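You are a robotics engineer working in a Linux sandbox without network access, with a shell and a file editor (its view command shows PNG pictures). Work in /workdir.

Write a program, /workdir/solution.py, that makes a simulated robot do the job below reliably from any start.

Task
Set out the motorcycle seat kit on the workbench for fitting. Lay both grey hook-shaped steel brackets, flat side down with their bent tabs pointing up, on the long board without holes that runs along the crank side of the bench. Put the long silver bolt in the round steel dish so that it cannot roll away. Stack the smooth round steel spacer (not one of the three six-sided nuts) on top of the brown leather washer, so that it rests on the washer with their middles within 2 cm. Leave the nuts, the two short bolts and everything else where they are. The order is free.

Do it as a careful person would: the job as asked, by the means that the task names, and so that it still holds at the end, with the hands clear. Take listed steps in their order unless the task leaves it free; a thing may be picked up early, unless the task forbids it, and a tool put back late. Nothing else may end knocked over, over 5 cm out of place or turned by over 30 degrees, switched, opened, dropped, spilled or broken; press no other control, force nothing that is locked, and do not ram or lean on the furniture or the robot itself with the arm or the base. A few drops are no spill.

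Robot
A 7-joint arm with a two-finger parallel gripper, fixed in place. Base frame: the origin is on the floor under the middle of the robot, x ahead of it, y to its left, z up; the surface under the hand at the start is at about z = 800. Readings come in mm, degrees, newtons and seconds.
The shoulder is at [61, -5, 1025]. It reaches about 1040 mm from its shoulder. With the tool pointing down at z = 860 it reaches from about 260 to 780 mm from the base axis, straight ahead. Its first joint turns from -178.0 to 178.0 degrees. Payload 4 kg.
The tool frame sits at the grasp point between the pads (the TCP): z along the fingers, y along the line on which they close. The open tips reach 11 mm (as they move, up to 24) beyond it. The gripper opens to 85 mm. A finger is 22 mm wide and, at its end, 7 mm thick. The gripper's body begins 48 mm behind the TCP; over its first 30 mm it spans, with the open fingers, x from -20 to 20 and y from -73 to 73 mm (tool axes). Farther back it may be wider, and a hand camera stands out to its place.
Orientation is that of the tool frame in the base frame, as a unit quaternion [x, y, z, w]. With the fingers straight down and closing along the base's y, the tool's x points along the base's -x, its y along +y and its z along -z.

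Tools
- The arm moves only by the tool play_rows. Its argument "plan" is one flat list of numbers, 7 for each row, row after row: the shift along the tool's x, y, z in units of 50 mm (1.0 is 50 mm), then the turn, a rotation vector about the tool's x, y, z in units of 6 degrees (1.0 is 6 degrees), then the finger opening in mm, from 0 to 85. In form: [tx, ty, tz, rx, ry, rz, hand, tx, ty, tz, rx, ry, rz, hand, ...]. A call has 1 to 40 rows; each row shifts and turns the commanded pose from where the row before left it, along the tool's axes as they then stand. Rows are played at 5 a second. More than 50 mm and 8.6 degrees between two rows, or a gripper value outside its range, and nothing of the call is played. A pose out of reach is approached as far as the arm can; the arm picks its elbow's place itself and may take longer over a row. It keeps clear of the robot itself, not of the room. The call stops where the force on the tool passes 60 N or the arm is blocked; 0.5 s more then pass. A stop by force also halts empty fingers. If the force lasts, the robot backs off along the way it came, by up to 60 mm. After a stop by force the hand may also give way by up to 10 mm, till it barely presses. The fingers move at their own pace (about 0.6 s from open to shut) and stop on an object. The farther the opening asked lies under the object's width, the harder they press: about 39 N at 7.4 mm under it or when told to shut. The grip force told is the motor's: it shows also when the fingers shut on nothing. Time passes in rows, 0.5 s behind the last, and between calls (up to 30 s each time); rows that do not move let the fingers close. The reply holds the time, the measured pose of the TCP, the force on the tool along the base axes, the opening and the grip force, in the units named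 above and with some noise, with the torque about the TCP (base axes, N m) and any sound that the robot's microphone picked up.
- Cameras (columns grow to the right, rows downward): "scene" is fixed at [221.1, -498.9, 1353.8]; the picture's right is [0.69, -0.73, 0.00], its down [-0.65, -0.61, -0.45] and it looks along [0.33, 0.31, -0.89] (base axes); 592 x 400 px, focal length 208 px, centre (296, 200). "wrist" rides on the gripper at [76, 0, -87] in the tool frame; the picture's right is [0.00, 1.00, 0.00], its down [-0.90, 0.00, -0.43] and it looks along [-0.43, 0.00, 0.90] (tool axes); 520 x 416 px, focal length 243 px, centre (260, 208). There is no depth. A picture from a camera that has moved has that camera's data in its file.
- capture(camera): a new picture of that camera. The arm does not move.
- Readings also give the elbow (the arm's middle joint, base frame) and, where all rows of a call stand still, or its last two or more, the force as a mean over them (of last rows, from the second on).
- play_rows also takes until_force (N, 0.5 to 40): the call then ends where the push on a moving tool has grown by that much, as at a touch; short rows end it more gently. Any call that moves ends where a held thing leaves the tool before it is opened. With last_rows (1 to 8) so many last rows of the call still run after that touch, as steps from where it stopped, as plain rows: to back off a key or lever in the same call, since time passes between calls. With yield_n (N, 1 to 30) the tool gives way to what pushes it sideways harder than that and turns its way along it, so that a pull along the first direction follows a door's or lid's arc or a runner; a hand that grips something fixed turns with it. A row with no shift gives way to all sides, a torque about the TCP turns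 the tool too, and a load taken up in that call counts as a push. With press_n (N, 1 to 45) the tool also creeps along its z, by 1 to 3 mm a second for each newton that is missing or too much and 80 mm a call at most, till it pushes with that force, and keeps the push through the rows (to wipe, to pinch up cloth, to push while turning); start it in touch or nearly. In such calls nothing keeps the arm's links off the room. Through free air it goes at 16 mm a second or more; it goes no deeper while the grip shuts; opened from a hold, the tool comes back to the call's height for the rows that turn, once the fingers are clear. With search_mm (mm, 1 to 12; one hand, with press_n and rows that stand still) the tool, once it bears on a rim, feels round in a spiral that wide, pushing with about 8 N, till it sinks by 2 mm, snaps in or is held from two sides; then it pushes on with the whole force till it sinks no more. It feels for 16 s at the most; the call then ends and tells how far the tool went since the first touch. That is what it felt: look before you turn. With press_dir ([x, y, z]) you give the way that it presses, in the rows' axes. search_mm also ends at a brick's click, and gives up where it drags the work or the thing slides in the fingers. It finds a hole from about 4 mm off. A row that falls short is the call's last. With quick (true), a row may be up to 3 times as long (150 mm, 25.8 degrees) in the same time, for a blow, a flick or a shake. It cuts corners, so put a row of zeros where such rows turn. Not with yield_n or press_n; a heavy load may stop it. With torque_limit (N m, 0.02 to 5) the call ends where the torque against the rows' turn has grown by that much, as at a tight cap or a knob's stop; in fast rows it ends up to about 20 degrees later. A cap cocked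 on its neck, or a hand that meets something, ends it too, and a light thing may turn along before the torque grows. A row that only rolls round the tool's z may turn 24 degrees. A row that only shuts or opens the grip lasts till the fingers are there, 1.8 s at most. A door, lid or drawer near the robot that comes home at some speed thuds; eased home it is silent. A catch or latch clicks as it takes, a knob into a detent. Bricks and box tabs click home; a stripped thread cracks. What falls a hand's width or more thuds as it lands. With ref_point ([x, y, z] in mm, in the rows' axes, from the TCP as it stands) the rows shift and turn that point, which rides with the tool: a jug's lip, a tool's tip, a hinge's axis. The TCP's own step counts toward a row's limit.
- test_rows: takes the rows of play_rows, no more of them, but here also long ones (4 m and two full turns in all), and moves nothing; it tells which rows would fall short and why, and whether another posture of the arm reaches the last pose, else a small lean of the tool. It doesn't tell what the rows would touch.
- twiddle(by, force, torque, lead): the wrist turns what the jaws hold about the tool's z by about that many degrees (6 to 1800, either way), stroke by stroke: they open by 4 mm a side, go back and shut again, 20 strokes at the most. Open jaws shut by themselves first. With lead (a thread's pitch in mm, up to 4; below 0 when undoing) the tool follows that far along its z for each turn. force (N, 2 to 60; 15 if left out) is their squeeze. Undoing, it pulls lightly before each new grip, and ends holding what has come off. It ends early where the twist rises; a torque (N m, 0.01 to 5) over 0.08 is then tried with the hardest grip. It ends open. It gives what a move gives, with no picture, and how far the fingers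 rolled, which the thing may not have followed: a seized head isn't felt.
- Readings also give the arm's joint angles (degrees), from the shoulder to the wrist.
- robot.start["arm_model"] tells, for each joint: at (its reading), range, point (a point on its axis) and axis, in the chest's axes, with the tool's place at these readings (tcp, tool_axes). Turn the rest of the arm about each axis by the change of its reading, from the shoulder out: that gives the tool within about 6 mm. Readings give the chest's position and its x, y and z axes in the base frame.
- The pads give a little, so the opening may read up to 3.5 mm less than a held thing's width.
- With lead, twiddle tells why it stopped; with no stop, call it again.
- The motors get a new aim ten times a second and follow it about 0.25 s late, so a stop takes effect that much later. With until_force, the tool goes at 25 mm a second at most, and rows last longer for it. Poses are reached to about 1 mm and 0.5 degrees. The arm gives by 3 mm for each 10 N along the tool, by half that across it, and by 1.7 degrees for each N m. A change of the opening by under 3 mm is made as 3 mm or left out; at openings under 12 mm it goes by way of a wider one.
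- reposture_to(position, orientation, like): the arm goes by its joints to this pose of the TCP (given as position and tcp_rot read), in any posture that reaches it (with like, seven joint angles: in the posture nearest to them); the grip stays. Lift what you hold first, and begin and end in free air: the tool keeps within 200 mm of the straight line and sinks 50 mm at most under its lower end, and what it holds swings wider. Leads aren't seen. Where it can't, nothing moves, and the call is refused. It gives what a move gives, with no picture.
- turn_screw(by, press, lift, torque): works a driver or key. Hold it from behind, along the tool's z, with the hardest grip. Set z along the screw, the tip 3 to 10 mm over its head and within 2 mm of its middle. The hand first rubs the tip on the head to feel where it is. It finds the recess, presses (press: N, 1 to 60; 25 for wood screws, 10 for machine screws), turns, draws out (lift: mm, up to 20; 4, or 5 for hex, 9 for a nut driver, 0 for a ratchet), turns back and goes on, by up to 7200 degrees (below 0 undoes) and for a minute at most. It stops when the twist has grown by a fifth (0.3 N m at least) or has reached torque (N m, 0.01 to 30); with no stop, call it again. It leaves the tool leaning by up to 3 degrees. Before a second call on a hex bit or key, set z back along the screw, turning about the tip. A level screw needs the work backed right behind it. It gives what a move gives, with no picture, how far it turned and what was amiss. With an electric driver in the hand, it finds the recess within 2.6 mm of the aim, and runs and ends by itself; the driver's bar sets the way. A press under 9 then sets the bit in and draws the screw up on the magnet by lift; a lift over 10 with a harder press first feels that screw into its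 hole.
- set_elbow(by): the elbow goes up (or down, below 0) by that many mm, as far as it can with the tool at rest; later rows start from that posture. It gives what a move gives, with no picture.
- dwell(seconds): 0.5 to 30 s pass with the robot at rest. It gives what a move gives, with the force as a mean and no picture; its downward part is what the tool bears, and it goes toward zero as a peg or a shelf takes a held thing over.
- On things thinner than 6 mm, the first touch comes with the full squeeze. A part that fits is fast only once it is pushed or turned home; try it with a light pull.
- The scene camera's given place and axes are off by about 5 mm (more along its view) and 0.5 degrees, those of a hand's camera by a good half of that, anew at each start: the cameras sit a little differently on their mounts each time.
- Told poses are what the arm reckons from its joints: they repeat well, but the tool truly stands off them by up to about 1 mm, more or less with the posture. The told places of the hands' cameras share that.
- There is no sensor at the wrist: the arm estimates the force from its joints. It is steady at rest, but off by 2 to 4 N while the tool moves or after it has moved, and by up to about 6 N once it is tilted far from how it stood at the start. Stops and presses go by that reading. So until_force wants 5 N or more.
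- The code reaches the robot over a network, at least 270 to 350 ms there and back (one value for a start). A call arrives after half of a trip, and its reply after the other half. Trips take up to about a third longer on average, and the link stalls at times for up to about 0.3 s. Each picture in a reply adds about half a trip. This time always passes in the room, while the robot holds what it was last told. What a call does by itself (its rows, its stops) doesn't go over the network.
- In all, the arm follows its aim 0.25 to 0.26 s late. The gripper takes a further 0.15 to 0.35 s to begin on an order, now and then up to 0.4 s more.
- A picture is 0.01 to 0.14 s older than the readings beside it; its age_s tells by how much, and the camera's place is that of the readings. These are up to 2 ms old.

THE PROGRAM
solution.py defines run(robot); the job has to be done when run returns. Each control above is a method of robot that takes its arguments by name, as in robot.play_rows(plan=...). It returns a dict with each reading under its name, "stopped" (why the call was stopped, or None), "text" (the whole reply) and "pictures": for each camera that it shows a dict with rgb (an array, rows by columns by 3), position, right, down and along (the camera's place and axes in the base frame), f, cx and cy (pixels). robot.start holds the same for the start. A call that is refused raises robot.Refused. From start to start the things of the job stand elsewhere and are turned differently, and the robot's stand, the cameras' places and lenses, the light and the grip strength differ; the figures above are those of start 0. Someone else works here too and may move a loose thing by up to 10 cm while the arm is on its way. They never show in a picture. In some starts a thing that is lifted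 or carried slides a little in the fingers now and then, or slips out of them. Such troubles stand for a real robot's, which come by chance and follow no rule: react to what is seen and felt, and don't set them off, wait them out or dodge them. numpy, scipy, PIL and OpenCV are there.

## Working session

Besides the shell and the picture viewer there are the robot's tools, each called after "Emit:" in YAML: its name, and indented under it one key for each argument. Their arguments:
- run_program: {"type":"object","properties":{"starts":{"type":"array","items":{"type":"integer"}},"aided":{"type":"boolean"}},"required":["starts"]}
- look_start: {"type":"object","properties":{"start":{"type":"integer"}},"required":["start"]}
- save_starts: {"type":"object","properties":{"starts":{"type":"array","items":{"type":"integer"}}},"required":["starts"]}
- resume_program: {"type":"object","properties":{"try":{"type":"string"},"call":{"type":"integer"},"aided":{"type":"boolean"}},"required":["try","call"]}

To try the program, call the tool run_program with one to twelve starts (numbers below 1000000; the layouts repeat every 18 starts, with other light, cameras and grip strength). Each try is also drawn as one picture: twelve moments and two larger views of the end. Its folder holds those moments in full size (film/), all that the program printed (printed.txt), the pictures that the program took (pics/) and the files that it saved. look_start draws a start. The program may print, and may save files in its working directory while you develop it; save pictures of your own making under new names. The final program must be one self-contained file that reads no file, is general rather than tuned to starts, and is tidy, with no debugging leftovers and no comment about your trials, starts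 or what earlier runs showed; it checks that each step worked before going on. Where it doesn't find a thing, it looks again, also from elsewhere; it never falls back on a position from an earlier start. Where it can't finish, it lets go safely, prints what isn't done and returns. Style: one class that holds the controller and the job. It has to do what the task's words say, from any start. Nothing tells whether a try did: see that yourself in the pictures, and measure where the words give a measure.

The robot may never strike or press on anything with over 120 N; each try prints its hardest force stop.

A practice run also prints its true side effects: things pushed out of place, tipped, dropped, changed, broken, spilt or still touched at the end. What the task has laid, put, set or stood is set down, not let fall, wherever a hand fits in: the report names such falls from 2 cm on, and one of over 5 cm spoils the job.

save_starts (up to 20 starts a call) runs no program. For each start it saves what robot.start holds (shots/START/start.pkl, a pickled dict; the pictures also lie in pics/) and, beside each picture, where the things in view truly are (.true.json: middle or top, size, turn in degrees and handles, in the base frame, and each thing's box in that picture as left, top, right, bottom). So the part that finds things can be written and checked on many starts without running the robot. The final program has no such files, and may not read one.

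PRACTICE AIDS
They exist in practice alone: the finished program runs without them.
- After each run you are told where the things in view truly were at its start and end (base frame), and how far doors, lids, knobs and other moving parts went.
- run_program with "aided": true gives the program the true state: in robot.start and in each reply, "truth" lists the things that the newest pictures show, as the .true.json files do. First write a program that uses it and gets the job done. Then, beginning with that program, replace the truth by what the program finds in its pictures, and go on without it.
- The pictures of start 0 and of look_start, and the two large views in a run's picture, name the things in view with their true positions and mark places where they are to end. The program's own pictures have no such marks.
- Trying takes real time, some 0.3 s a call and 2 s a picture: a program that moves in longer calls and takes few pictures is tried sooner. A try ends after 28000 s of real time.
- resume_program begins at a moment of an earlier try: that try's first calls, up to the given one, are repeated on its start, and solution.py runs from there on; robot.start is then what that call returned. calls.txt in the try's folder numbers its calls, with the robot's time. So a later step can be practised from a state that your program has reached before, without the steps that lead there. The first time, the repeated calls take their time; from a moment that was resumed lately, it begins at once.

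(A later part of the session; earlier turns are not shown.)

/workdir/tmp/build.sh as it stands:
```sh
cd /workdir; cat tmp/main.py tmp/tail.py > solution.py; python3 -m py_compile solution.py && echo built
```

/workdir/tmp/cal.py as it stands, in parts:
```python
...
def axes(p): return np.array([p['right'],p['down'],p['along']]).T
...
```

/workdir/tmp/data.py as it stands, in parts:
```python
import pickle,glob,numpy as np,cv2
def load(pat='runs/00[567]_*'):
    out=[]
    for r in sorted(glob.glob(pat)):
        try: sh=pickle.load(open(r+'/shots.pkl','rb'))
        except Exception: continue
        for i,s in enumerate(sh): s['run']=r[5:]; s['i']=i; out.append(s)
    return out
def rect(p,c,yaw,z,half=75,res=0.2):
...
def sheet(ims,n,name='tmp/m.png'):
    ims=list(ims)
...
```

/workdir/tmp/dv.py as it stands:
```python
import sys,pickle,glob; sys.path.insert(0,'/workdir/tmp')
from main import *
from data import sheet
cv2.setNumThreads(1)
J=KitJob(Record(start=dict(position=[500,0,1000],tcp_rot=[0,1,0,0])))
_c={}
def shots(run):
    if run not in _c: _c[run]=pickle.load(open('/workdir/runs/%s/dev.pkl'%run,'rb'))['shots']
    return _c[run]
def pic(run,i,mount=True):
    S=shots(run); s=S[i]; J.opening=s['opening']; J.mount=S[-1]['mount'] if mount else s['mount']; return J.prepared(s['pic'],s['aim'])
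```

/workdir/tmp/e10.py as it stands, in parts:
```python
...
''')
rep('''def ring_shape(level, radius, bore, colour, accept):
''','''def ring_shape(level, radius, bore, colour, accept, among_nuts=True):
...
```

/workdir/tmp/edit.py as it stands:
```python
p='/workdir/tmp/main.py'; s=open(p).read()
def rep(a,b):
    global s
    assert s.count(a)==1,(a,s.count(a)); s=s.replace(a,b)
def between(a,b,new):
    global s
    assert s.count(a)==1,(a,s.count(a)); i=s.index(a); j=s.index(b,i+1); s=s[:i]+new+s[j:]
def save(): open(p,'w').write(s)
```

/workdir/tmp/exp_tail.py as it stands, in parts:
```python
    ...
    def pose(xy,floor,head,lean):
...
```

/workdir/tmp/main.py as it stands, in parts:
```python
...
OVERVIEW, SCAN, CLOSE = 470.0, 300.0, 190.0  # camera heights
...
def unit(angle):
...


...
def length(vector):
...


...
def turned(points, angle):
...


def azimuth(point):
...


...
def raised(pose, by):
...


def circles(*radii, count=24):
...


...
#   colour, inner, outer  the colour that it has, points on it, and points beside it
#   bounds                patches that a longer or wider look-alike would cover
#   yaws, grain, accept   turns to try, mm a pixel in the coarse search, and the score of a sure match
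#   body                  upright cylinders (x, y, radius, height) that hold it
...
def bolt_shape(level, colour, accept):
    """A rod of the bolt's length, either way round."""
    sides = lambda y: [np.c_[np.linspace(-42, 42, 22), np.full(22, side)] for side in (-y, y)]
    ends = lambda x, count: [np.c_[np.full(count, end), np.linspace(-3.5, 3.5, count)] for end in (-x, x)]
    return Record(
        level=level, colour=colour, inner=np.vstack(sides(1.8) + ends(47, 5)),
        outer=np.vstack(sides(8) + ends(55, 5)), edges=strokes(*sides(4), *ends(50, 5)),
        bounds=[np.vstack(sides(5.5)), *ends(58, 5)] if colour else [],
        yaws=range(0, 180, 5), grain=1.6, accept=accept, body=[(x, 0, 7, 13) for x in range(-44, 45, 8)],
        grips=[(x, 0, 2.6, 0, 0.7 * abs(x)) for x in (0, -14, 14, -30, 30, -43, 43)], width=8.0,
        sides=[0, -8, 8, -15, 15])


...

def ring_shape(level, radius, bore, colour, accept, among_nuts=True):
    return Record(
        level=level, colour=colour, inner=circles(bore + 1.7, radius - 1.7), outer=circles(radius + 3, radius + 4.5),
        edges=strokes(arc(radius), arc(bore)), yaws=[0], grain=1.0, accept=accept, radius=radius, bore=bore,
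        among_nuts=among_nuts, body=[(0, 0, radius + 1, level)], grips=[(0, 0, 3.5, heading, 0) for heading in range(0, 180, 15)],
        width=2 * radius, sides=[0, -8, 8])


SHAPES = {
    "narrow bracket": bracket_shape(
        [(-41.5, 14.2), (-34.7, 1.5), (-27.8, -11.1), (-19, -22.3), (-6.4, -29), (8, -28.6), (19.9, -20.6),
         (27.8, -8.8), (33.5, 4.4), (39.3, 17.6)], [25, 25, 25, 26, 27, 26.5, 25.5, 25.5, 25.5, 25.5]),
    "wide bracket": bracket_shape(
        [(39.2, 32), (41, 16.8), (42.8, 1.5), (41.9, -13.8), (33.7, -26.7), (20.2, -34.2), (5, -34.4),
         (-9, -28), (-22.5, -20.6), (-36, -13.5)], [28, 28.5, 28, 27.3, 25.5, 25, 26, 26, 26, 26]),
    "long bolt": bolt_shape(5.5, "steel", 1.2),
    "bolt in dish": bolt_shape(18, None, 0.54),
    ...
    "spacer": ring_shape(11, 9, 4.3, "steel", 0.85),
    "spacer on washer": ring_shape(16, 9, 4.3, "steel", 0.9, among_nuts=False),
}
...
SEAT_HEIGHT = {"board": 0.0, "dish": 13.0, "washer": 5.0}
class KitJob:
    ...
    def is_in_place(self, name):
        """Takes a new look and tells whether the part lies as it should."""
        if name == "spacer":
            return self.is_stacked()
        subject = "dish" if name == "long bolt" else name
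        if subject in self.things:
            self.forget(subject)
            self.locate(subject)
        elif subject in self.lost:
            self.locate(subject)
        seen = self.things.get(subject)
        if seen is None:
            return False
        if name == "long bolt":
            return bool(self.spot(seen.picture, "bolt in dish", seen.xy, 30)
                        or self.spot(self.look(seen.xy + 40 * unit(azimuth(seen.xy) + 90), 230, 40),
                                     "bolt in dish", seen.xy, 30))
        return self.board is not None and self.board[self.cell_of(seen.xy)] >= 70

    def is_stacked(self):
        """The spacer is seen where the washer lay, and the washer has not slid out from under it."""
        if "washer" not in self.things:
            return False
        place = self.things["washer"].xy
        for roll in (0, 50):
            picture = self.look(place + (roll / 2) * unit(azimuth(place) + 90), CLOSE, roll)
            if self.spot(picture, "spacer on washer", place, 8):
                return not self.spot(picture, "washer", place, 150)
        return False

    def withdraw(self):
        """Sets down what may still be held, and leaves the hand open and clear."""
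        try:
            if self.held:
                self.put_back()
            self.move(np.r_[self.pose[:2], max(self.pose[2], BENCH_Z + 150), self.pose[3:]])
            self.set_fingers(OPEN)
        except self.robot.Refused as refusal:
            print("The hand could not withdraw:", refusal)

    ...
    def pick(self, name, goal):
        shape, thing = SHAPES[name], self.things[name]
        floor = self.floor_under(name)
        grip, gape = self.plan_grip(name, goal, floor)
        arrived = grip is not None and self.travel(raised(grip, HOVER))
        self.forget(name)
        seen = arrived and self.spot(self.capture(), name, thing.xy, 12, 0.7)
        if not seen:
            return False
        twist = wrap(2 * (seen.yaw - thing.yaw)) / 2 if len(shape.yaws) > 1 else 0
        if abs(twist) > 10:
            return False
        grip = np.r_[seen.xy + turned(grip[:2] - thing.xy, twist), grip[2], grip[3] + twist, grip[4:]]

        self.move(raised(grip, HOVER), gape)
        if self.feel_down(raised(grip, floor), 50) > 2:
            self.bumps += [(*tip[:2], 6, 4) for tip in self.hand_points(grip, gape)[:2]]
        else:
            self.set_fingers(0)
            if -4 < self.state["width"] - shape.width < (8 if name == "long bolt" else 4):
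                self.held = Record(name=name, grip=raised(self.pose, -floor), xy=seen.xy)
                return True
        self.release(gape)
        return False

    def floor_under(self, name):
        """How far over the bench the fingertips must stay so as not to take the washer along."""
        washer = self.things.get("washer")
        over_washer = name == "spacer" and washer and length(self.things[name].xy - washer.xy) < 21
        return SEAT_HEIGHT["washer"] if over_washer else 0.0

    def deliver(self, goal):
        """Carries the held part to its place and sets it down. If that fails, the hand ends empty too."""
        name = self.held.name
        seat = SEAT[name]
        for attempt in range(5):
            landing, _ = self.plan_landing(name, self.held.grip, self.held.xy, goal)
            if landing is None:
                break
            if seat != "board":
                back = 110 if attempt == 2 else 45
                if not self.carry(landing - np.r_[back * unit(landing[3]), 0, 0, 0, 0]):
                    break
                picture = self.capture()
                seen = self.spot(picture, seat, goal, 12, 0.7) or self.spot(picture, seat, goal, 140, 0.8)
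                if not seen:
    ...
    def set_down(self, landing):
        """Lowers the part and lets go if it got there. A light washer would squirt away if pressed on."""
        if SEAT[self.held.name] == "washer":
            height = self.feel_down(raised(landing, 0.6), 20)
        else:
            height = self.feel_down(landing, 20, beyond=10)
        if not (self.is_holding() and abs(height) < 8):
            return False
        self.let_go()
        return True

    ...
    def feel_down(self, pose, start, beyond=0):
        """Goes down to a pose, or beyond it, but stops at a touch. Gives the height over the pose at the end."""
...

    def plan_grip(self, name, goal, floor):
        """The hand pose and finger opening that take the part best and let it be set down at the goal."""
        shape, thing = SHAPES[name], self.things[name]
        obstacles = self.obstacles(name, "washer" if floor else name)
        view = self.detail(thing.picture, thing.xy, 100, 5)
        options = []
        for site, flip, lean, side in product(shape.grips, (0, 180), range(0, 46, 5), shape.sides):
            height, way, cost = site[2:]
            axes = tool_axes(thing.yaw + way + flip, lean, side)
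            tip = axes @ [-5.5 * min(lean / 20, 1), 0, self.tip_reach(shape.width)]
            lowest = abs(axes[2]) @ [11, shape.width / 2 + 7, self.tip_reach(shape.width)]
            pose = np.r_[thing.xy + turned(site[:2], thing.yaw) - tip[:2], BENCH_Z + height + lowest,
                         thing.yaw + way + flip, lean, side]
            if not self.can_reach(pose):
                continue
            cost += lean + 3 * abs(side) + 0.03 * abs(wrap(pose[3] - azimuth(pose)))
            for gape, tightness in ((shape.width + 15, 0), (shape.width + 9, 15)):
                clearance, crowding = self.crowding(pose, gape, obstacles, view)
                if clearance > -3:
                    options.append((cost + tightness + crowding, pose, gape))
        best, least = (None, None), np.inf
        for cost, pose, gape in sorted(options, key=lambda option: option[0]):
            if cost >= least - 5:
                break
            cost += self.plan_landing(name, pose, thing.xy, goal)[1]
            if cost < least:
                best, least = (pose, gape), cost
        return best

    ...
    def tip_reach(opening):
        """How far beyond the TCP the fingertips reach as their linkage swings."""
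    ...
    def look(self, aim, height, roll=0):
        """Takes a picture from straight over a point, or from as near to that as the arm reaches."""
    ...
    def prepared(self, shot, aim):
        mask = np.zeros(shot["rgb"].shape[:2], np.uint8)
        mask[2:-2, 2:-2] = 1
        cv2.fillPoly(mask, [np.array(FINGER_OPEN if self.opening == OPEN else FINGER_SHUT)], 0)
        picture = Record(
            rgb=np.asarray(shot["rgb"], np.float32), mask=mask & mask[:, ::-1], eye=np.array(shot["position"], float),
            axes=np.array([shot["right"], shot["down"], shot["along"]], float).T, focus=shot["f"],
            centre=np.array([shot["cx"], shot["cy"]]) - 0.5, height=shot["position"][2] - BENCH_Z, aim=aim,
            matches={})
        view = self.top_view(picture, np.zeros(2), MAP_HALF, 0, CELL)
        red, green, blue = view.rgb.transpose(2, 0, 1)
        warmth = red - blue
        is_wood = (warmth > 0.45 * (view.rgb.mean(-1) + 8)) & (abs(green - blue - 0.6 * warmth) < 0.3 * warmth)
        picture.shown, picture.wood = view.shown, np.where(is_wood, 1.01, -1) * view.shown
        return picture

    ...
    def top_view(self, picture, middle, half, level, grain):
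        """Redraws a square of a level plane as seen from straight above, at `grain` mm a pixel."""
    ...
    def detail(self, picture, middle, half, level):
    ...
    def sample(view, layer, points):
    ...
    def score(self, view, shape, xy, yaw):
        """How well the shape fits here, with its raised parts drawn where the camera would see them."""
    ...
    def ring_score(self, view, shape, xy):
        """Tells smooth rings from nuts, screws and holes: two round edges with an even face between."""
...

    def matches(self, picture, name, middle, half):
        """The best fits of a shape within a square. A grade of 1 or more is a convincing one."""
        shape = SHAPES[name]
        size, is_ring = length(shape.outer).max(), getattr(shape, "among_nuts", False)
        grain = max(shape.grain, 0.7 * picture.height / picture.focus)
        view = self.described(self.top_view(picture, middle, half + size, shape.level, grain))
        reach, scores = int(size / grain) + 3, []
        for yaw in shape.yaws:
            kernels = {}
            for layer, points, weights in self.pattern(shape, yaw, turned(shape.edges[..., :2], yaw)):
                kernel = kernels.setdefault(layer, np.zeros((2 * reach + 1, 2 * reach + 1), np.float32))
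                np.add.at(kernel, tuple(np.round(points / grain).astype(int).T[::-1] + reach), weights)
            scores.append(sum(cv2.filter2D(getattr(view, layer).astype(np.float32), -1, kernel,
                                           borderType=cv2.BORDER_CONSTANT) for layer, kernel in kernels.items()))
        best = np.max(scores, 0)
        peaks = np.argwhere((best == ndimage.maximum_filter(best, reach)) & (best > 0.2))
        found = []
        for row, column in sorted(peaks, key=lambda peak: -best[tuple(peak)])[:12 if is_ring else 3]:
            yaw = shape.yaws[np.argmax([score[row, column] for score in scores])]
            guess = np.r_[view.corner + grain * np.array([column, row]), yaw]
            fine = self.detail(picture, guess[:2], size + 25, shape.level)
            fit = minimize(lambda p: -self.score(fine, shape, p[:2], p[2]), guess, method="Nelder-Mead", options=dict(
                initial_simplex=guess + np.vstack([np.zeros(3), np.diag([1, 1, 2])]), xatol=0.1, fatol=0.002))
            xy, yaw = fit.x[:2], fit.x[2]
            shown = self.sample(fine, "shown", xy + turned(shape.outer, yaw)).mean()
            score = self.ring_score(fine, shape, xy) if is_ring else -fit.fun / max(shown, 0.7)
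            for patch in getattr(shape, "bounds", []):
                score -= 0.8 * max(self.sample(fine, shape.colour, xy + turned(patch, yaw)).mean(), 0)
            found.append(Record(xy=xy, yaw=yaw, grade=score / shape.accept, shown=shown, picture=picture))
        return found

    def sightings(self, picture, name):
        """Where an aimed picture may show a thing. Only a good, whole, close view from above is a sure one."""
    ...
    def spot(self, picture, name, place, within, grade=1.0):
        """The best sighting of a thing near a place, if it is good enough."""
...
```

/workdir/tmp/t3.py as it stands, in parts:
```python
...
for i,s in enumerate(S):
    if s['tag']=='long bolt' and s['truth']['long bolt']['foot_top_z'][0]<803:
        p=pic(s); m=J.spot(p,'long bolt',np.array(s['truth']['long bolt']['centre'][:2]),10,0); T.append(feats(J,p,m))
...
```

```bash
cd /workdir; cat > tmp/e11.py <<'E'
from edit import *
between('''        if "washer" not in self.things:
            return False
        place = self.things["washer"].xy''','''    def withdraw''','''        washer = self.things.get("washer")
        if washer is None:
            return False
        leather = lambda picture, xy, radius: self.sample(self.detail(picture, xy, 30, SEAT_HEIGHT["washer"]),
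                                                          "leather", xy + circles(radius, count=48))
        for roll in (0, 50):
            picture = self.look(washer.xy + (roll / 2) * unit(azimuth(washer.xy) + 90), CLOSE, roll)
            bare = self.spot(picture, "washer", washer.xy, 150)
            if bare:
                self.things["washer"] = bare
                return False
            spacer = self.spot(picture, "spacer on washer", washer.xy, 10)
            if spacer:
                around = ndimage.uniform_filter1d(leather(picture, spacer.xy, 21), 3, mode="wrap")
                return around.max() < np.median(leather(washer.picture, washer.xy, 8)) - 0.14
        return False

''')
rep('''        floor = self.floor_under(name)
        grip, gape = self.plan_grip(name, goal, floor)
''','''        grip, gape = self.plan_grip(name, goal)
''')
rep('''self.feel_down(raised(grip, floor), 50) > 2''','''self.feel_down(grip, 50) > 2''')
rep('''grip=raised(self.pose, -floor), xy''','''grip=self.pose.copy(), xy''')
between('''    def floor_under''','''    def deliver''','')
rep('''    def plan_grip(self, name, goal, floor):''','''    def plan_grip(self, name, goal):''')
rep('''        obstacles = self.obstacles(name, "washer" if floor else name)
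''','''        on_washer = name == "spacer" and length(thing.xy - goal) < 24
        obstacles = self.obstacles(name, "washer" if on_washer else name)
''')
rep('''            lowest = abs(axes[2]) @ [11, shape.width / 2 + 7, self.tip_reach(shape.width)]
''','''            lowest = abs(axes[2]) @ [11, shape.width / 2 + 7, self.tip_reach(shape.width)] + 2.5 * on_washer
''')
rep('''A light washer would squirt away if pressed on."""''','''The light washer is not pressed on: it would skid."""''')
rep('''raised(landing, 0.6)''','''raised(landing, 1)''')
save()
E
cd tmp; python3 e11.py; cd ..; grep -n "locate long bolt" -A14 runs/010_start21/log.txt | head -90 | cut -c1-150;  grep -h "< locate long" runs/010*/log.txt
```

```text
18:> locate long bolt t=58
19- . look [731.2, 85.3] 195.5 0 = pic9 
20- . look [665.4, -129.7] 195.5 0 = pic10 
21- . look [500.6, 43.2] 195.5 0 = pic11 
22- . look [722.0, -287.4] 195.5 0 = pic12 
23- . look [660.2, -202.0] 195.5 0 = pic13 
24- . look [860.0, 210.0] 300.0 = pic14 
25- . look [705.0, 112.6] 195.5 50 = pic15 
26- . look [567.0, -289.3] 195.5 0 = pic16 
27- . look [690.0, -145.2] 195.5 0 = pic17 
28- . look [630.0, 350.0] 300.0 = pic18 
29- . look [516.9, -76.4] 195.5 0 = pic19 
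30- . look [783.1, 500.6] 195.5 0 = pic20 
31- . look [340.0, -200.0] 300.0 = pic21 
32- . look [771.5, -290.1] 195.5 0 = pic22 
--
59:< locate long bolt = False None
60-> locate washer t=227
61-< locate washer = True <[859.2, 81.0] y-1 g1.48 s1.00>
62-> locate spacer t=227
63-< locate spacer = True <[772.2, -258.4] y-3 g1.86 s1.00>
64-. look [637.0, -59.2] 245 -70 = pic49 
65-. look [637.0, -59.2] 245 70 = pic50 
66-. calibrate = None [0.8, -1.1, -2.1, 0.1, -0.0, -0.4]
67-> set_out narrow bracket t=253
68- . find_board = True 
69- . goal_for narrow bracket = [330.0, 60.0] 
70- > pick narrow bracket [330.0, 60.0] t=253
71-  . plan_grip narrow bracket [330.0, 60.0] 0.0 = ([701.7, 48.5, 826.0, 333.6, 0.0, 0.0],41.0) 
72-  . spot pic51 narrow bracket [681.6, 88.4] 12 0.7 = <[683.0, 88.4] y270 g1.19 s0.88> 
73-  . feel_down [702.7, 48.4, 826.0, 333.1, 0.0, 0.0] 50 = 0.0 
--
104: > locate long bolt t=314
105-  . look [745.2, -62.8] 195.5 0 = pic55 
106-  . look [515.6, 116.0] 195.5 0 = pic56 
107-  . look [830.0, 160.0] 300.0 = pic57 
108-  . look [734.0, 87.6] 195.5 0 = pic58 
109: < locate long bolt = True <[733.6, 89.1] y101 g1.02 s1.00>
110- . goal_for long bolt = [859.9, -112.9] 
111- > pick long bolt [859.9, -112.9] t=333
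112-  . plan_grip long bolt [859.9, -112.9] 0.0 = ([732.6, 94.2, 829.2, 281.2, 25.0, 0.0],23.0) 
113-  . spot pic59 long bolt [733.6, 89.1] 12 0.7 = <[733.8, 89.4] y101 g1.05 s1.00> 
114-  . feel_down [732.8, 94.6, 829.2, 281.0, 25.0, 0.0] 50 = 0.0 
115- < pick long bolt [859.9, -112.9] = True 
116- > deliver [859.9, -112.9] t=348
117-  . spot pic60 dish [859.9, -112.9] 12 0.7 = <[861.8, -113.9] y1 g1.52 s0.77> 
118-  . follow [856.6, -113.2, 832.2, -8.0, 25.0, 0.0] = False stopped in row 14: the force on the tool changed b w7.6 f36 
119-  . follow [856.6, -113.2, 832.2, -8.0, 25.0, 0.0] = False stopped in row 7: the force on the tool changed by w7.6 f35 
120-  . feel_down [856.6, -113.2, 842.2, -8.0, 25.0, 0.0] 20 = 2.6 
121- < deliver [859.9, -112.9] = True 
122- > is_in_place long bolt t=369
123-  > locate dish t=369
< locate long bolt = True <[635.1, -482.6] y10 g1.41 s1.00>
< locate long bolt = True <[636.7, -487.2] y12 g1.36 s1.00>
< locate long bolt = False None
 < locate long bolt = True <[733.6, 89.1] y101 g1.02 s1.00>
< locate long bolt = True <[728.8, 86.9] y101 g1.13 s1.00>
< locate long bolt = True <[635.7, -480.6] y11 g1.31 s1.00>
 < locate long bolt = True <[638.5, -484.6] y12 g1.23 s1.00>
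< locate long bolt = True <[734.4, 84.6] y102 g1.06 s1.00>
```

```bash
cd /workdir; cat > tmp/t4.py <<'E'
import dv; from dv import *
ims=[]
np.set_printoptions(suppress=True,linewidth=200)
for run,i in (('010_start21',9),('010_start21',15),('010_start21',58),('010_start26',9),('010_start22',9)):
    p=pic(run,i); c=np.array([733.,87]); m=J.spot(p,'long bolt',c,15,0)
    v=J.top_view(p,c,80,5.5,0.45); ims.append(np.clip(v.rgb,0,255).astype(np.uint8))
    if m:
        f=J.detail(p,m.xy,90,5.5); sh=SHAPES['long bolt']
        print(run,i,p.aim,round(m.grade,2),round(J.score(f,sh,m.xy,m.yaw)/1.2,2),[round(float(J.sample(f,'steel',m.xy+turned(b,m.yaw)).mean()),2) for b in sh.bounds+[sh.inner,sh.outer]])
cv2.imwrite('/workdir/tmp/m.png',np.hstack(ims)[...,::-1])
E
python3 tmp/t4.py
```

```text
010_start21 9 [731.16016686  85.28536156] 0.94 1.07 [0.2, -0.13, -0.22, 0.5, -0.02]
010_start21 15 [705.02938808 112.62307726] 0.91 1.05 [0.19, 0.01, -0.21, 0.5, -0.03]
010_start21 58 [733.97966201  87.59118295] 1.03 1.14 [0.15, -0.17, -0.24, 0.5, -0.07]
010_start26 9 [733.90067946  87.54522066] 0.98 1.1 [0.19, -0.19, -0.3, 0.5, -0.06]
010_start22 9 [728.72325844  87.27254761] 1.13 1.21 [0.12, -0.32, -0.37, 0.5, -0.16]
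```

View /workdir/tmp/m.png

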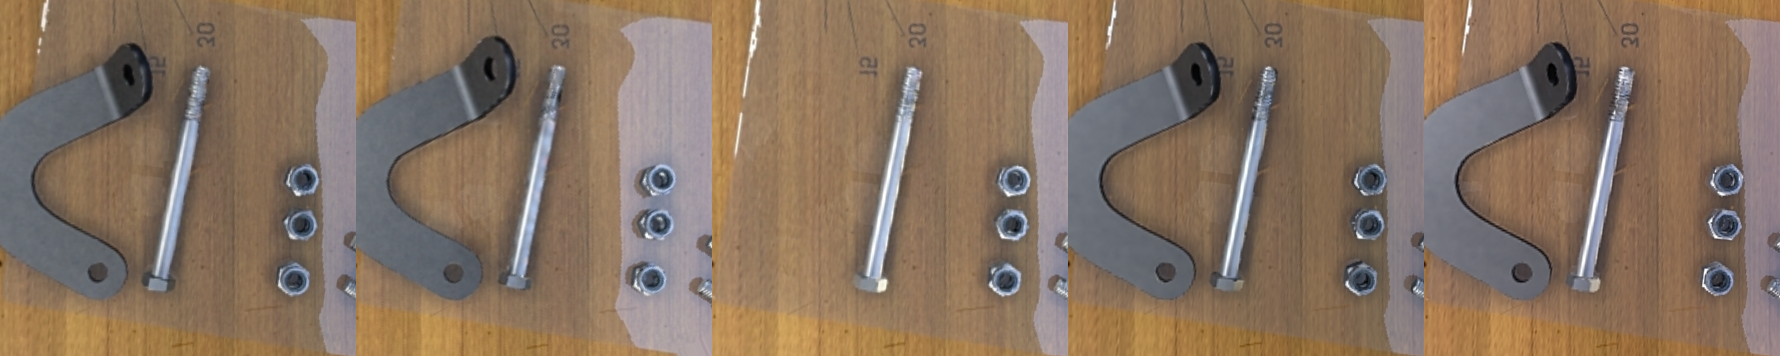

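```bash
cd /workdir; cat > tmp/t6.py <<'E'
import sys; sys.argv=sys.argv[:1]
import dv,glob,re; from ev2 import *
import main
sh=SHAPES['long bolt']; sh.bounds=[]
def feats(JJ,p,m):
    v=JJ.detail(p,m.xy,95,5.5); at=lambda l,X,Y:JJ.sample(v,l,m.xy+turned(np.array([(x,y) for x in X for y in Y]),m.yaw))
    d=unit(2*m.yaw); e=lambda X,y:(at('cos',X,(y,))*d[0]+at('sin',X,(y,))*d[1]).mean()
    X=np.arange(-40,41,2.); side=at('steel',X,(-10,10)).mean(); core=at('steel',X,(-1.5,1.5)).mean()
    B=[s*np.arange(56,69,2.) for s in(-1,1)]
    Q=np.array_split(X,3)
    return dict(g=m.grade,e4=min(e(X,4),e(X,-4)),e35=min(e(X,3.5),e(X,-3.5)),emin=min(e(q,y) for q in Q for y in(-3.7,3.7)),e7=(e(X,7)+e(X,-7))/2,
      cont=max(min(e(b,4),e(b,-4)) for b in B),cont1=max(max(e(b,4),e(b,-4)) for b in B),contm=np.mean([(e(b,4),e(b,-4)) for b in B]),core=core,side=side,flank=at('steel',X,(-5.5,5.5)).mean()-side,
      cs=max(at('steel',b,(-2,0,2)).mean() for b in B)-side,light=at('light',X,(-1.5,0,1.5)).mean()-at('light',X,(-10,10)).mean(),shown=m.shown)
def job(run):
    out=[]
    if run=='old': items=[(pic(s),J,s['truth'].get('long bolt'),i) for i,s in enumerate(S) if cls(s)=='near' and not s['tag'].startswith(('held','over ','hover','start','dest')) and i%2==0 or s['tag']=='long bolt']
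    else:
        lay=np.array(START[run]); items=[]
        log=open('/workdir/runs/%s/log.txt'%run).read(); stop=log.find('> pick long bolt'); last=max(map(int,re.findall(r'pic(\d+)',log[:stop])))
        for i,s in enumerate(dv.shots(run)):
            if s['aim'] is not None and s['pic']['position'][2]<1050 and i<=last: items.append((dv.pic(run,i),dv.J,dict(centre=lay,foot_top_z=[801]),i))
    for p,JJ,tr,i in items:
        if tr is None: continue
        for m in JJ.matches(p,'long bolt',p.eye[:2],0.6*p.height):
            d=length(m.xy-np.array(tr['centre'][:2]))
            if m.shown<.8 or length(m.xy-p.eye[:2])>.5*p.height or (d<70 and (d>12 or tr['foot_top_z'][0]>803)): continue
            out.append(dict(run=run,i=i,xy=m.xy.round(),ok=d<=12,**feats(JJ,p,m)))
    return out
START={}
for d in sorted(glob.glob('runs/00[89]_*')+glob.glob('runs/010_*')):
    a=re.findall(r'< locate long bolt = True <\[(\S+), (\S+)\]',open(d+'/log.txt').read())
    xy=np.array(a[0],float); START[d[5:]]=[734,86] if xy[1]>400 else xy
with Pool(2) as P: R=sum(P.map(job,['old']+list(START),1),[])
pickle.dump(R,open('tmp/rods.pkl','wb'))
K=[k for k in R[0] if k not in('run','i','xy','ok')]
np.set_printoptions(suppress=True,linewidth=200); print(K)
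T=np.array([[r[k] for k in K] for r in R if r['ok']]); print(len(T)); print(np.percentile(T,[0,5,50,95,100],axis=0).round(2))
F=sorted([r for r in R if not r['ok']],key=lambda r:-r['emin']); print(len(F))
for r in F[:25]: print(r['run'],r['i'],r['xy'],np.round([r[k] for k in K],2))
E
time python3 tmp/t6.py
```

```text
['g', 'e4', 'e35', 'emin', 'e7', 'cont', 'cont1', 'contm', 'core', 'side', 'flank', 'cs', 'light', 'shown']
77
[[ 0.73  0.66  0.68  0.46  0.14 -0.16 -0.08 -0.17  0.39 -0.5   0.   -0.13 -0.27  0.83]
 [ 0.99  0.74  0.71  0.58  0.17 -0.13 -0.   -0.09  0.46 -0.5   0.   -0.07 -0.09  1.  ]
 [ 1.36  0.82  0.82  0.75  0.28 -0.02  0.11 -0.02  0.5  -0.47  0.22  0.06  0.47  1.  ]
 [ 1.47  0.88  0.9   0.85  0.49  0.1   0.25  0.06  0.5   0.01  0.43  0.26  0.63  1.  ]
 [ 1.54  0.89  0.92  0.87  0.5   0.21  0.47  0.08  0.5   0.29  0.48  0.43  0.7   1.  ]]
262
010_start21 42 [449. -93.] [ 1.06  0.87  0.86  0.88  0.14  0.9   0.94  0.9   0.5   0.    0.    0.5  -0.06  1.  ]
010_start21 37 [512. 222.] [ 1.01  0.86  0.77  0.81 -0.02  0.9   0.91  0.89  0.5   0.    0.01  0.5   0.03  1.  ]
010_start21 43 [448.  49.] [ 0.85  0.7   0.85  0.8   0.03  0.71  0.75  0.63  0.5   0.    0.    0.45 -0.09  1.  ]
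010_start21 37 [512. 119.] [ 1.02  0.88  0.73  0.78  0.05  0.87  0.87  0.77  0.5   0.    0.    0.5  -0.03  1.  ]
010_start21 19 [511. -65.] [ 0.97  0.64  0.34  0.45  0.43  0.66  0.81  0.72  0.5   0.    0.19  0.5  -0.01  1.  ]
010_start26 16 [935.  41.] [ 0.66  0.52  0.48  0.38  0.29  0.45  0.84  0.52  0.37 -0.04  0.1   0.32  0.38  1.  ]
old 366 [808. -86.] [ 0.57  0.36  0.37  0.36  0.25  0.04  0.14  0.06  0.27  0.    0.09 -0.31  0.23  1.  ]
010_start21 19 [ 511. -128.] [ 0.86  0.6   0.29  0.35  0.33  0.59  0.85  0.53  0.5   0.    0.17  0.5  -0.05  1.  ]
old 402 [768. -69.] [ 0.66  0.56  0.57  0.34  0.4  -0.02  0.   -0.06  0.17 -0.01 -0.04 -0.    0.07  0.91]
010_start26 18 [935.  32.] [ 0.62  0.51  0.46  0.34  0.32  0.6   0.89  0.53  0.01 -0.32  0.1   0.76  0.33  1.  ]
009_start20 4 [ 395. -556.] [ 0.64  0.5   0.53  0.33  0.36  0.05  0.09 -0.11  0.2  -0.06  0.05 -0.44  0.41  1.  ]
old 98 [ 450. -491.] [ 0.4   0.38  0.39  0.32  0.02  0.    0.07  0.01 -0.5  -0.5   0.    0.01  0.4   0.98]
010_start20 4 [ 395. -555.] [ 0.64  0.52  0.54  0.3   0.38  0.05  0.09 -0.14  0.19 -0.07  0.04 -0.43  0.39  1.  ]
old 570 [ 803. -140.] [ 0.52  0.34  0.39  0.29  0.25  0.02  0.03  0.02  0.34  0.    0.12 -0.25  0.31  1.  ]
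009_start19 4 [ 415. -557.] [ 0.56  0.28  0.34  0.29  0.3   0.03  0.31  0.13  0.23 -0.02 -0.04 -0.48 -0.02  1.  ]
010_start19 4 [ 417. -557.] [ 0.6   0.31  0.36  0.29  0.31  0.01  0.17  0.07  0.25 -0.01 -0.02 -0.49  0.03  1.  ]
010_start25 5 [ 357. -567.] [ 0.56  0.53  0.56  0.29  0.26 -0.26  0.13 -0.12  0.15 -0.02 -0.04 -0.37  0.56  1.  ]
009_start22 9 [800. 563.] [ 0.76  0.31  0.38  0.27  0.34  0.    0.22  0.03  0.45 -0.02  0.2  -0.19  0.23  1.  ]
009_start25 5 [ 358. -567.] [ 0.56  0.57  0.58  0.26  0.24 -0.2   0.35 -0.01  0.13 -0.01 -0.04 -0.37  0.54  1.  ]
010_start21 20 [798. 564.] [ 0.76  0.3   0.35  0.25  0.35  0.08  0.32  0.04  0.49 -0.01  0.27 -0.49  0.29  1.  ]
old 97 [ 339. -568.] [ 0.59  0.33  0.31  0.24  0.27  0.03  0.03  0.01  0.34  0.01  0.15 -0.01  0.37  0.87]
010_start25 8 [ 393. -576.] [ 0.54  0.43  0.47  0.23  0.15  0.09  0.74  0.38  0.25 -0.02  0.04 -0.47  0.08  1.  ]
009_start19 16 [ 407. -583.] [ 0.59  0.39  0.45  0.23  0.15  0.01  0.62  0.16  0.22 -0.05  0.06  0.05 -0.13  0.83]
009_start26 8 [ 828. -162.] [ 0.58  0.23  0.28  0.22  0.28  0.52  0.97  0.7   0.27 -0.    0.06 -0.5   0.08  1.  ]
old 382 [805. -82.] [0.53 0.27 0.33 0.22 0.21 0.07 0.08 0.04 0.31 0.   0.12 0.   0.33 0.91]
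real	1m33.700s
user	2m43.432s
sys	0m6.320s
```

```bash
cd /workdir; cat > tmp/e12.py <<'E'
from edit import *
rep('''        bounds=[np.vstack(sides(5.5)), *ends(58, 5)] if colour else [],
''','')
rep('''#   bounds                patches that a longer or wider look-alike would cover
''','')
rep('''            score = self.ring_score(fine, shape, xy) if is_ring else -fit.fun / max(shown, 0.7)
            for patch in getattr(shape, "bounds", []):
                score -= 0.8 * max(self.sample(fine, shape.colour, xy + turned(patch, yaw)).mean(), 0)
''','''            if name == "long bolt":
                score = self.rod_score(fine, shape, xy, yaw)
            else:
                score = self.ring_score(fine, shape, xy) if is_ring else -fit.fun / max(shown, 0.7)
''')
rep('''size, is_ring = length(shape.outer).max(), getattr(shape, "among_nuts", False)''','''size, is_ring = length(shape.outer).max(), name in ("washer", "spacer")''')
rep('''def ring_shape(level, radius, bore, colour, accept, among_nuts=True):''','''def ring_shape(level, radius, bore, colour, accept):''')
rep('''        among_nuts=among_nuts, body=''','''        body=''')
rep(''', 0.9, among_nuts=False)''',''', 0.9)''')
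rep('''bolt_shape(5.5, "steel", 1.2)''','''bolt_shape(5.5, "steel", 0.7)''')
rep('''    def matches(self''','''    def rod_score(self, view, shape, xy, yaw):
        """Tells the bolt from spanners and rails: two straight edges, its width apart, that stop at its ends."""
        def edge(start, side, if_hidden):
            points = xy + turned(np.c_[np.linspace(start, start + 26, 14), np.full(14, side)], yaw)
            cos, sin, shown = (self.sample(view, layer, points) for layer in ("cos", "sin", "shown"))
            return np.mean(unit(2 * yaw) @ [cos, sin] + if_hidden * (1 - shown))

        shank = min(edge(start, side, 0.5) for start in (-40, -13, 14) for side in (-3.7, 3.7))
        beyond = max(min(edge(start, side, 0) for side in (-4, 4)) for start in (-81, 55))
        steel = self.sample(view, "steel", xy + turned(shape.inner, yaw)).mean()
        return shank - max(beyond, 0) + 0.5 * steel

    def matches(self''')
rep("size + 25, shape.level)","size + 30, shape.level)")
save()
E
cd tmp; python3 e12.py; cd ..; python3 tmp/ev2.py "long bolt"
cat > tmp/t7.py <<'E'
import dv,glob,re; from dv import *
from multiprocessing import Pool
def job(run):
    log=open('/workdir/runs/%s/log.txt'%run).read(); a=re.findall(r'< locate long bolt = True <\[(\S+), (\S+)\]',log)
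    c=np.array(a[0],float); c=np.array([734.,86]) if c[1]>400 else c
    stop=log.find('> pick long bolt'); last=max(map(int,re.findall(r'pic(\d+)',log[:stop]))); T=[];F=[];H=[]
    for i,s in enumerate(shots(run)):
        if s['aim'] is not None and i<=last and (i<22):
            p=pic(run,i)
            for m in J.sightings(p,'long bolt'):
                if length(m.xy-c)<12: T.append('%d:%.2f%s'%(p.height,m.grade,'*' if m.sure else ''))
                elif m.grade>.75: F.append('%d:%.2f%s'%(p.height,m.grade,'*' if m.sure else '')+str(m.xy.round()))
    for i,x,y in re.findall(r'spot pic(\d+) long bolt \[(\S+), (\S+)\]',log)[:2]:
        m=J.spot(pic(run,int(i)),'long bolt',np.array([float(x),float(y)]),12,-9); H.append(m and '%.2f/%.1f'%(m.grade,m.shown))
    dv._c.clear(); return run+' T '+' '.join(T)+' F '+' '.join(F)+' H '+str(H)
with Pool(2) as P: print('\n'.join(P.map(job,[d[5:] for d in sorted(glob.glob('runs/00[89]_*')+glob.glob('runs/010_*'))],1)))
E
python3 tmp/t7.py
```

```text
long bolt 1.80 s/pic
  high 32 true 0.00(71) 0.00(164) 0.00(244) 0.00(280) med 1.38(427) false 1.49(280) 1.36(71) 1.32(109) 1.27(164) err 9.9 [1.  2.3] 
  mid 36 true 0.00(112) 1.09(359) 1.29(547) 1.32(167) med 1.45(320) false 1.49(249) 1.45(41) 1.40(112) 1.37(148) err 6.3 [0.6 2.1] 
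  near 31 true 1.20(287) 1.23(323) 1.26(301) 1.31(515) med 1.42(377) false 0.91(493) 0.84(189) 0.52(346) 0.47(382) err 6.6 [0.6 1.5] 
  nadir 31 true 1.20(287) 1.23(323) 1.26(301) 1.31(515) med 1.42(377) false 0.36(78) 0.30(265) 0.28(287) 0.27(475) err 6.6 [0.6 1.5] 
008_start5 T 470:0.68 470:1.32 469:1.45 194:1.51* 195:1.41 200:1.49 245:1.44 193:1.46* F 470:0.75[842.  76.] H ['1.46/1.0']
008_start9 T 470:1.42 469:1.22 233:1.05 194:1.24* 194:1.11 244:0.94 194:1.07 F 469:1.01[730. 514.] 471:1.01[ 475. -612.] 470:0.81[731. 514.] H ['1.62/1.0']
009_start18 T 470:1.28 469:1.45 469:1.05 194:1.38* 195:0.95 244:0.87 F 470:0.88[1003. -389.] 469:1.47[209. 131.] 194:0.79[430. -44.] H ['1.25/1.0']
009_start19 T 470:1.40 470:1.18 469:1.35 470:1.41 193:1.45* 193:1.38* 200:1.38 245:1.56 194:1.37* F 469:0.78[1063. -481.] 470:1.10[1062. -483.] 194:0.96[ 623. -195.] 194:1.36[ 429. -195.] H ['1.33/1.0', '1.23/1.0']
009_start20 T 470:1.00 469:1.35 470:1.15 469:1.12 194:1.34* 245:1.49 F 470:0.82[1060. -480.] 469:0.78[ 366. -562.] H ['1.37/1.0']
009_start21 T 469:1.57 193:1.24* 194:1.38 245:1.34 194:1.28* F 469:1.02[730. 512.] 469:0.97[732. 513.] 469:1.61[682. 808.] H ['0.84/1.0', '0.66/1.0']
009_start22 T 194:1.16* 193:1.46 244:1.08 194:1.55 F 469:1.00[732. 513.] 470:0.91[730. 514.] 470:1.63[680. 810.] 194:1.42[445. 162.] 194:1.55[470.  25.] H ['0.69/1.0', '1.04/1.0']
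009_start24 T 470:1.36 470:1.46 193:1.34* 200:1.46 244:1.50 F 469:0.80[419. 341.] 470:0.81[ 555. -879.] 470:1.16[ 757. -897.] H ['1.43/1.0']
009_start25 T 470:1.13 470:1.43 196:1.00* 245:1.32 F 470:1.15[ 551. -484.] 194:0.76[ 444. -197.] H ['1.57/1.0']
009_start26 T 471:1.25 301:1.38 195:1.18* 196:1.33 246:1.32 F 471:1.03[ 426. -541.] 470:0.92[732. 513.] 470:1.45[684. 805.] 202:1.00[ 521. -417.] H ['0.26/1.0', '0.25/1.0']
009_start28 T 470:1.23 469:0.89 470:0.94 194:1.23* 193:1.12 195:0.65 245:1.12 F 470:0.89[728. 563.] 470:0.84[805. 626.] 469:1.06[ 518. -502.] H ['1.44/1.0']
009_start29 T 470:1.35 470:1.17 470:1.45 232:0.81 193:1.23* 193:0.81 195:1.44* 244:1.13 F 470:0.76[ 507. -126.] 470:1.02[712. 560.] 470:0.92[502. 112.] 470:0.91[ 441. -593.] 470:0.94[731. 563.] H ['1.36/1.0']
009_start30 T 470:1.38 470:1.48 470:1.56 194:1.31* 195:1.38 201:1.55 245:0.98 F 469:1.05[ 448. -171.] 470:0.79[714. 512.] 470:0.81[719. 514.] 470:1.14[ 429. -539.] 470:0.94[ 462. -145.] 470:1.07[730. 513.] 201:0.77[ 664. -284.] H ['1.48/1.0']
009_start31 T 470:1.46 470:1.50 193:1.42* 201:0.82 244:1.36 F 470:0.94[731. 512.] 470:1.29[ 513. -141.] 470:0.94[512. -18.] 468:0.86[735. 513.] 193:0.90[447. 212.] H ['1.58/1.0']
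010_start19 T 470:1.39 470:1.19 470:1.41 469:1.36 195:1.43* 196:1.41* 202:1.44 245:1.54 194:1.42* F 470:0.94[1063. -480.] 469:1.23[1062. -483.] 193:1.24[ 613. -195.] H ['1.40/1.0']
010_start20 T 470:0.89 469:1.25 470:1.29 469:1.32 194:1.29* 245:1.49 F 470:0.86[1060. -480.] 469:1.12[1062. -479.] H ['1.41/1.0']
010_start21 T 470:1.54 194:1.37* 196:1.47* 300:1.16 195:1.35* 300:1.38 F 469:1.06[731. 512.] 470:1.03[127. 332.] 470:1.63[682. 810.] 471:0.77[732. 511.] 195:1.06[ 438. -442.] 300:0.79[731. 513.] H ['1.59/1.0']
010_start22 T 194:1.39 194:1.32* 196:1.24* F 470:0.80[731. 513.] 470:1.63[681. 811.] 469:0.75[ 513. -132.] 193:1.47[446. 149.] H ['1.59/1.0']
010_start25 T 470:1.06 470:1.09 194:1.16* 244:1.24 194:1.18* F 470:0.97[ 550. -478.] 471:1.12[1060. -483.] 470:0.76[1063. -464.] 194:1.25[ 443. -196.] H ['1.42/1.0', '1.37/1.0']
010_start26 T 470:1.39 194:1.20* 196:1.26* 196:1.41* 196:1.33* F 470:1.08[ 431. -541.] 470:1.04[ 445. -616.] 470:0.83[732. 513.] 470:1.37[684. 805.] 301:1.04[ 406. -420.] H ['1.49/1.0']
```

```bash
cd /workdir; cat > tmp/t4.py <<'E'
import dv; from dv import *
for run in ('009_start22','009_start21','009_start26','010_start21'):
    o=[]
    for i,s in enumerate(shots(run)):
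        e=np.array(s['pic']['position'])
        if e[2]<1050 and length(e[:2]-[740,520])<110:
            m=J.spot(pic(run,i),'long bolt',np.array([740.,520]),70,-9)
            o.append('%d:%.2f'%(e[2]-800,m.grade if m else -9))
    print(run,*o)
E
python3 tmp/t4.py
```

```text
009_start22 196:0.67 210:0.71 195:0.49 210:1.06 196:0.72 212:0.73 195:0.74 210:1.01 194:0.49 210:0.61 195:0.78 210:0.94 194:0.51 210:1.00 195:0.84 210:0.61 195:0.82 210:0.53 196:0.53 211:0.45 196:0.40 210:0.67 195:0.37 210:0.13
009_start21 194:0.52 211:0.79 194:0.47 210:0.65 196:0.69 210:0.58 196:0.60 210:0.41 195:0.35 210:0.68 195:0.52 211:0.86 190:0.45 190:0.70 209:0.53 194:0.50 210:0.46 195:0.53 211:0.50 196:0.61 211:0.53 194:0.50 210:0.64 194:0.56 210:0.23
009_start26 195:0.50 213:0.36 193:0.26 208:0.30 195:0.47 209:0.45 195:0.67 210:0.26 195:0.44 210:0.54 195:0.67 209:0.46 188:0.51 189:0.61
010_start21 196:0.44 196:0.50
```

```bash
cd /workdir; cat > tmp/e13.py <<'E'
from edit import *
between('''    def rod_score''','''    def matches''','''    def rod_score(self, view, xy, yaw):
        """Tells the bolt from spanners and rails: two straight edges, its width apart, that stop at its ends."""
        def mean(layer, side, start=-40, end=40):
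            points = np.c_[np.arange(start, end, 2), np.full((end - start) // 2, side)]
            return self.sample(view, layer, xy + turned(points, yaw)).mean()

        def edge(side, start, if_hidden):
            cos, sin, shown = (mean(layer, side, start, start + 26) for layer in ("cos", "sin", "shown"))
            return unit(2 * yaw) @ [cos, sin] + if_hidden * (1 - shown)

        shank = min(edge(side, start, 0.5) for start in (-39, -13, 13) for side in (-3.7, 3.7))
        beyond = max(min(edge(side, start, 0) for side in (-4, 4)) for start in (-80, 55))
        core, flank, beside = ((mean("steel", -side) + mean("steel", side)) / 2 for side in (1.5, 5.5, 10))
        return shank - max(beyond, 0) + 0.5 * core - max(flank - beside - 0.45, 0)

''')
rep("self.rod_score(fine, shape, xy, yaw)","self.rod_score(fine, xy, yaw)")
rep('''bolt_shape(5.5, "steel", 0.7)''','''bolt_shape(5.5, "steel", 0.65)''')
save()
E
cd tmp; python3 e13.py; cd ..; python3 tmp/t4.py; python3 tmp/t7.py | cut -c1-260; sh tmp/build.sh
```

```text
009_start22 196:0.21 210:0.24 195:0.48 210:0.53 196:0.01 212:0.23 195:0.35 210:0.51 194:0.03 210:0.04 195:0.46 210:0.48 194:0.42 210:0.48 195:0.35 210:-0.16 195:0.46 210:-0.21 196:0.42 211:-0.19 196:0.43 210:0.08 195:0.39 210:-0.57
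009_start21 194:0.32 211:0.25 194:0.41 210:-0.05 196:-0.04 210:0.00 196:-0.01 210:-0.18 195:-0.20 210:0.13 195:-0.32 211:0.74 190:-0.30 190:0.79 209:-0.17 194:-0.26 210:-0.10 195:0.46 211:-0.00 196:-0.14 211:-0.08 194:-0.12 210:-0.02 194:-0.11 210:-0.33
009_start26 195:-0.30 213:-0.44 193:-0.35 208:-0.31 195:-0.30 209:-0.11 195:-0.04 210:-0.58 195:0.43 210:0.03 195:0.47 209:-0.07 188:-0.23 189:0.42
010_start21 196:0.33 196:0.57
008_start5 T 470:0.64 470:1.43 469:1.61 194:1.64* 195:1.47 200:1.66 245:1.57 193:1.60* F 470:0.83[842.  76.] H ['1.54/1.0']
008_start9 T 470:1.52 469:1.30 233:1.17 194:1.36* 194:1.32 244:1.06 194:1.24 F 470:0.80[ 335. -449.] 469:1.09[730. 514.] 471:1.13[ 475. -612.] H ['1.76/1.0']
009_start18 T 470:1.50 469:1.58 469:0.86 194:1.49* 195:1.08 244:0.99 F 470:1.05[1003. -389.] 469:1.58[209. 131.] 194:0.79[430. -44.] H ['1.33/1.0']
009_start19 T 470:1.58 470:1.13 469:1.51 470:1.57 193:1.53* 193:1.56* 200:1.55 245:1.70 194:1.54* F 469:0.83[1063. -481.] 470:1.04[1062. -483.] 194:1.13[ 623. -195.] 194:1.51[ 429. -195.] H ['1.45/1.0', '1.33/1.0']
009_start20 T 470:1.08 469:1.50 470:1.24 469:1.26 194:1.45* 245:1.66 F 470:0.85[1060. -480.] 469:0.88[ 366. -562.] H ['1.53/1.0']
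009_start21 T 469:1.69 193:1.33* 194:1.44 245:1.45 194:1.39* F 470:0.82[ 268. -765.] 469:1.81[682. 808.] H ['0.30/1.0', '-0.07/1.0']
009_start22 T 194:1.26* 193:1.53 244:1.15 194:1.58 F 470:0.78[730. 514.] 470:1.84[680. 810.] 194:1.57[445. 162.] 194:1.75[470.  25.] H ['0.22/1.0', '0.45/1.0']
009_start24 T 470:1.31 470:1.53 193:1.35* 200:1.63 244:1.62 F 469:0.82[419. 341.] 470:1.30[ 757. -897.] H ['1.37/1.0']
009_start25 T 470:1.29 470:1.33 196:1.09* 245:1.41 F 470:1.34[ 551. -484.] 470:0.83[ 262. -421.] 470:0.77[1063. -462.] 194:0.90[ 444. -197.] H ['1.72/1.0']
009_start26 T 471:1.36 301:1.42 195:1.31* 196:1.17 246:1.43 F 471:1.12[ 426. -541.] 470:1.66[684. 805.] 202:1.17[ 521. -417.] H ['-0.50/1.0', '-0.33/1.0']
009_start28 T 470:1.30 469:0.97 470:1.04 194:1.28* 193:1.22 195:0.66 245:1.09 F 470:0.99[805. 626.] 469:1.13[ 518. -502.] H ['1.54/1.0']
009_start29 T 470:1.48 470:1.36 470:1.62 232:0.99 193:1.33* 193:1.01 195:1.65* 244:1.32 F 470:0.79[ 507. -126.] 470:1.27[712. 560.] 470:1.06[502. 112.] 470:1.01[ 441. -593.] 470:1.06[731. 563.] H ['1.56/1.0']
009_start30 T 470:1.48 470:1.60 470:1.69 194:1.38* 195:1.59 201:1.66 245:1.13 F 469:1.15[ 448. -171.] 470:0.87[714. 512.] 470:1.32[ 429. -539.] 470:1.04[ 462. -145.] 470:1.17[730. 513.] 201:0.86[ 664. -284.] H ['1.61/1.0']
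009_start31 T 470:1.60 470:1.62 193:1.64* 201:0.95 244:1.55 F 470:0.81[173. 109.] 470:1.01[501.  65.] 470:0.99[731. 512.] 470:1.39[ 513. -141.] 470:0.98[512. -18.] 468:0.80[735. 513.] 193:0.99[447. 212.] H ['1.60/1.0']
010_start19 T 470:1.57 470:1.11 470:1.59 469:1.52 195:1.49* 196:1.57* 202:1.63 245:1.69 194:1.52* F 470:1.05[1063. -480.] 469:1.14[1062. -483.] 193:1.38[ 613. -195.] H ['1.54/1.0']
010_start20 T 470:0.89 469:1.43 470:1.41 469:1.52 194:1.44* 245:1.65 F 470:0.93[1060. -480.] 469:1.25[1062. -479.] 192:0.77[ 355. -590.] 194:0.77[ 523. -793.] H ['1.54/1.0']
010_start21 T 470:1.62 194:1.48* 196:1.63* 300:1.26 195:1.46* 300:1.57 F 470:1.19[127. 332.] 470:1.83[682. 810.] 300:0.86[787. 502.] 195:1.23[ 438. -442.] H ['1.70/1.0']
010_start22 T 194:1.47 194:1.39* 196:1.39* F 470:1.83[681. 811.] 469:0.84[ 513. -132.] 193:1.66[446. 149.] H ['1.68/1.0']
010_start25 T 470:1.17 470:0.93 194:1.17* 244:1.36 194:1.28* F 470:1.19[ 550. -478.] 470:0.90[ 263. -420.] 231:0.79[ 260. -496.] 194:1.35[ 443. -196.] H ['1.53/1.0', '1.52/1.0']
010_start26 T 470:1.47 194:1.27* 196:1.22* 196:1.47* 196:1.27* F 470:1.24[ 431. -541.] 470:1.16[ 445. -616.] 470:1.58[684. 805.] 301:1.15[ 406. -420.] H ['1.58/1.0']
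built
```

```bash
cd /workdir; for n in "narrow bracket" "wide bracket" dish washer; do echo $n $(grep -h "^< locate $n" runs/00[89]*/log.txt runs/010*/log.txt | sed 's/.* g\([0-9.]*\) .*/\1/' | sort -n | head -6); done
```

```text
narrow bracket 1.28 1.29 1.34 1.34 1.39 1.40
wide bracket 1.51 1.51 1.53 1.54 1.54 1.56
dish 1.32 1.33 1.40 1.43 1.46 1.55
washer 1.40 1.41 1.43 1.46 1.47 1.48
```

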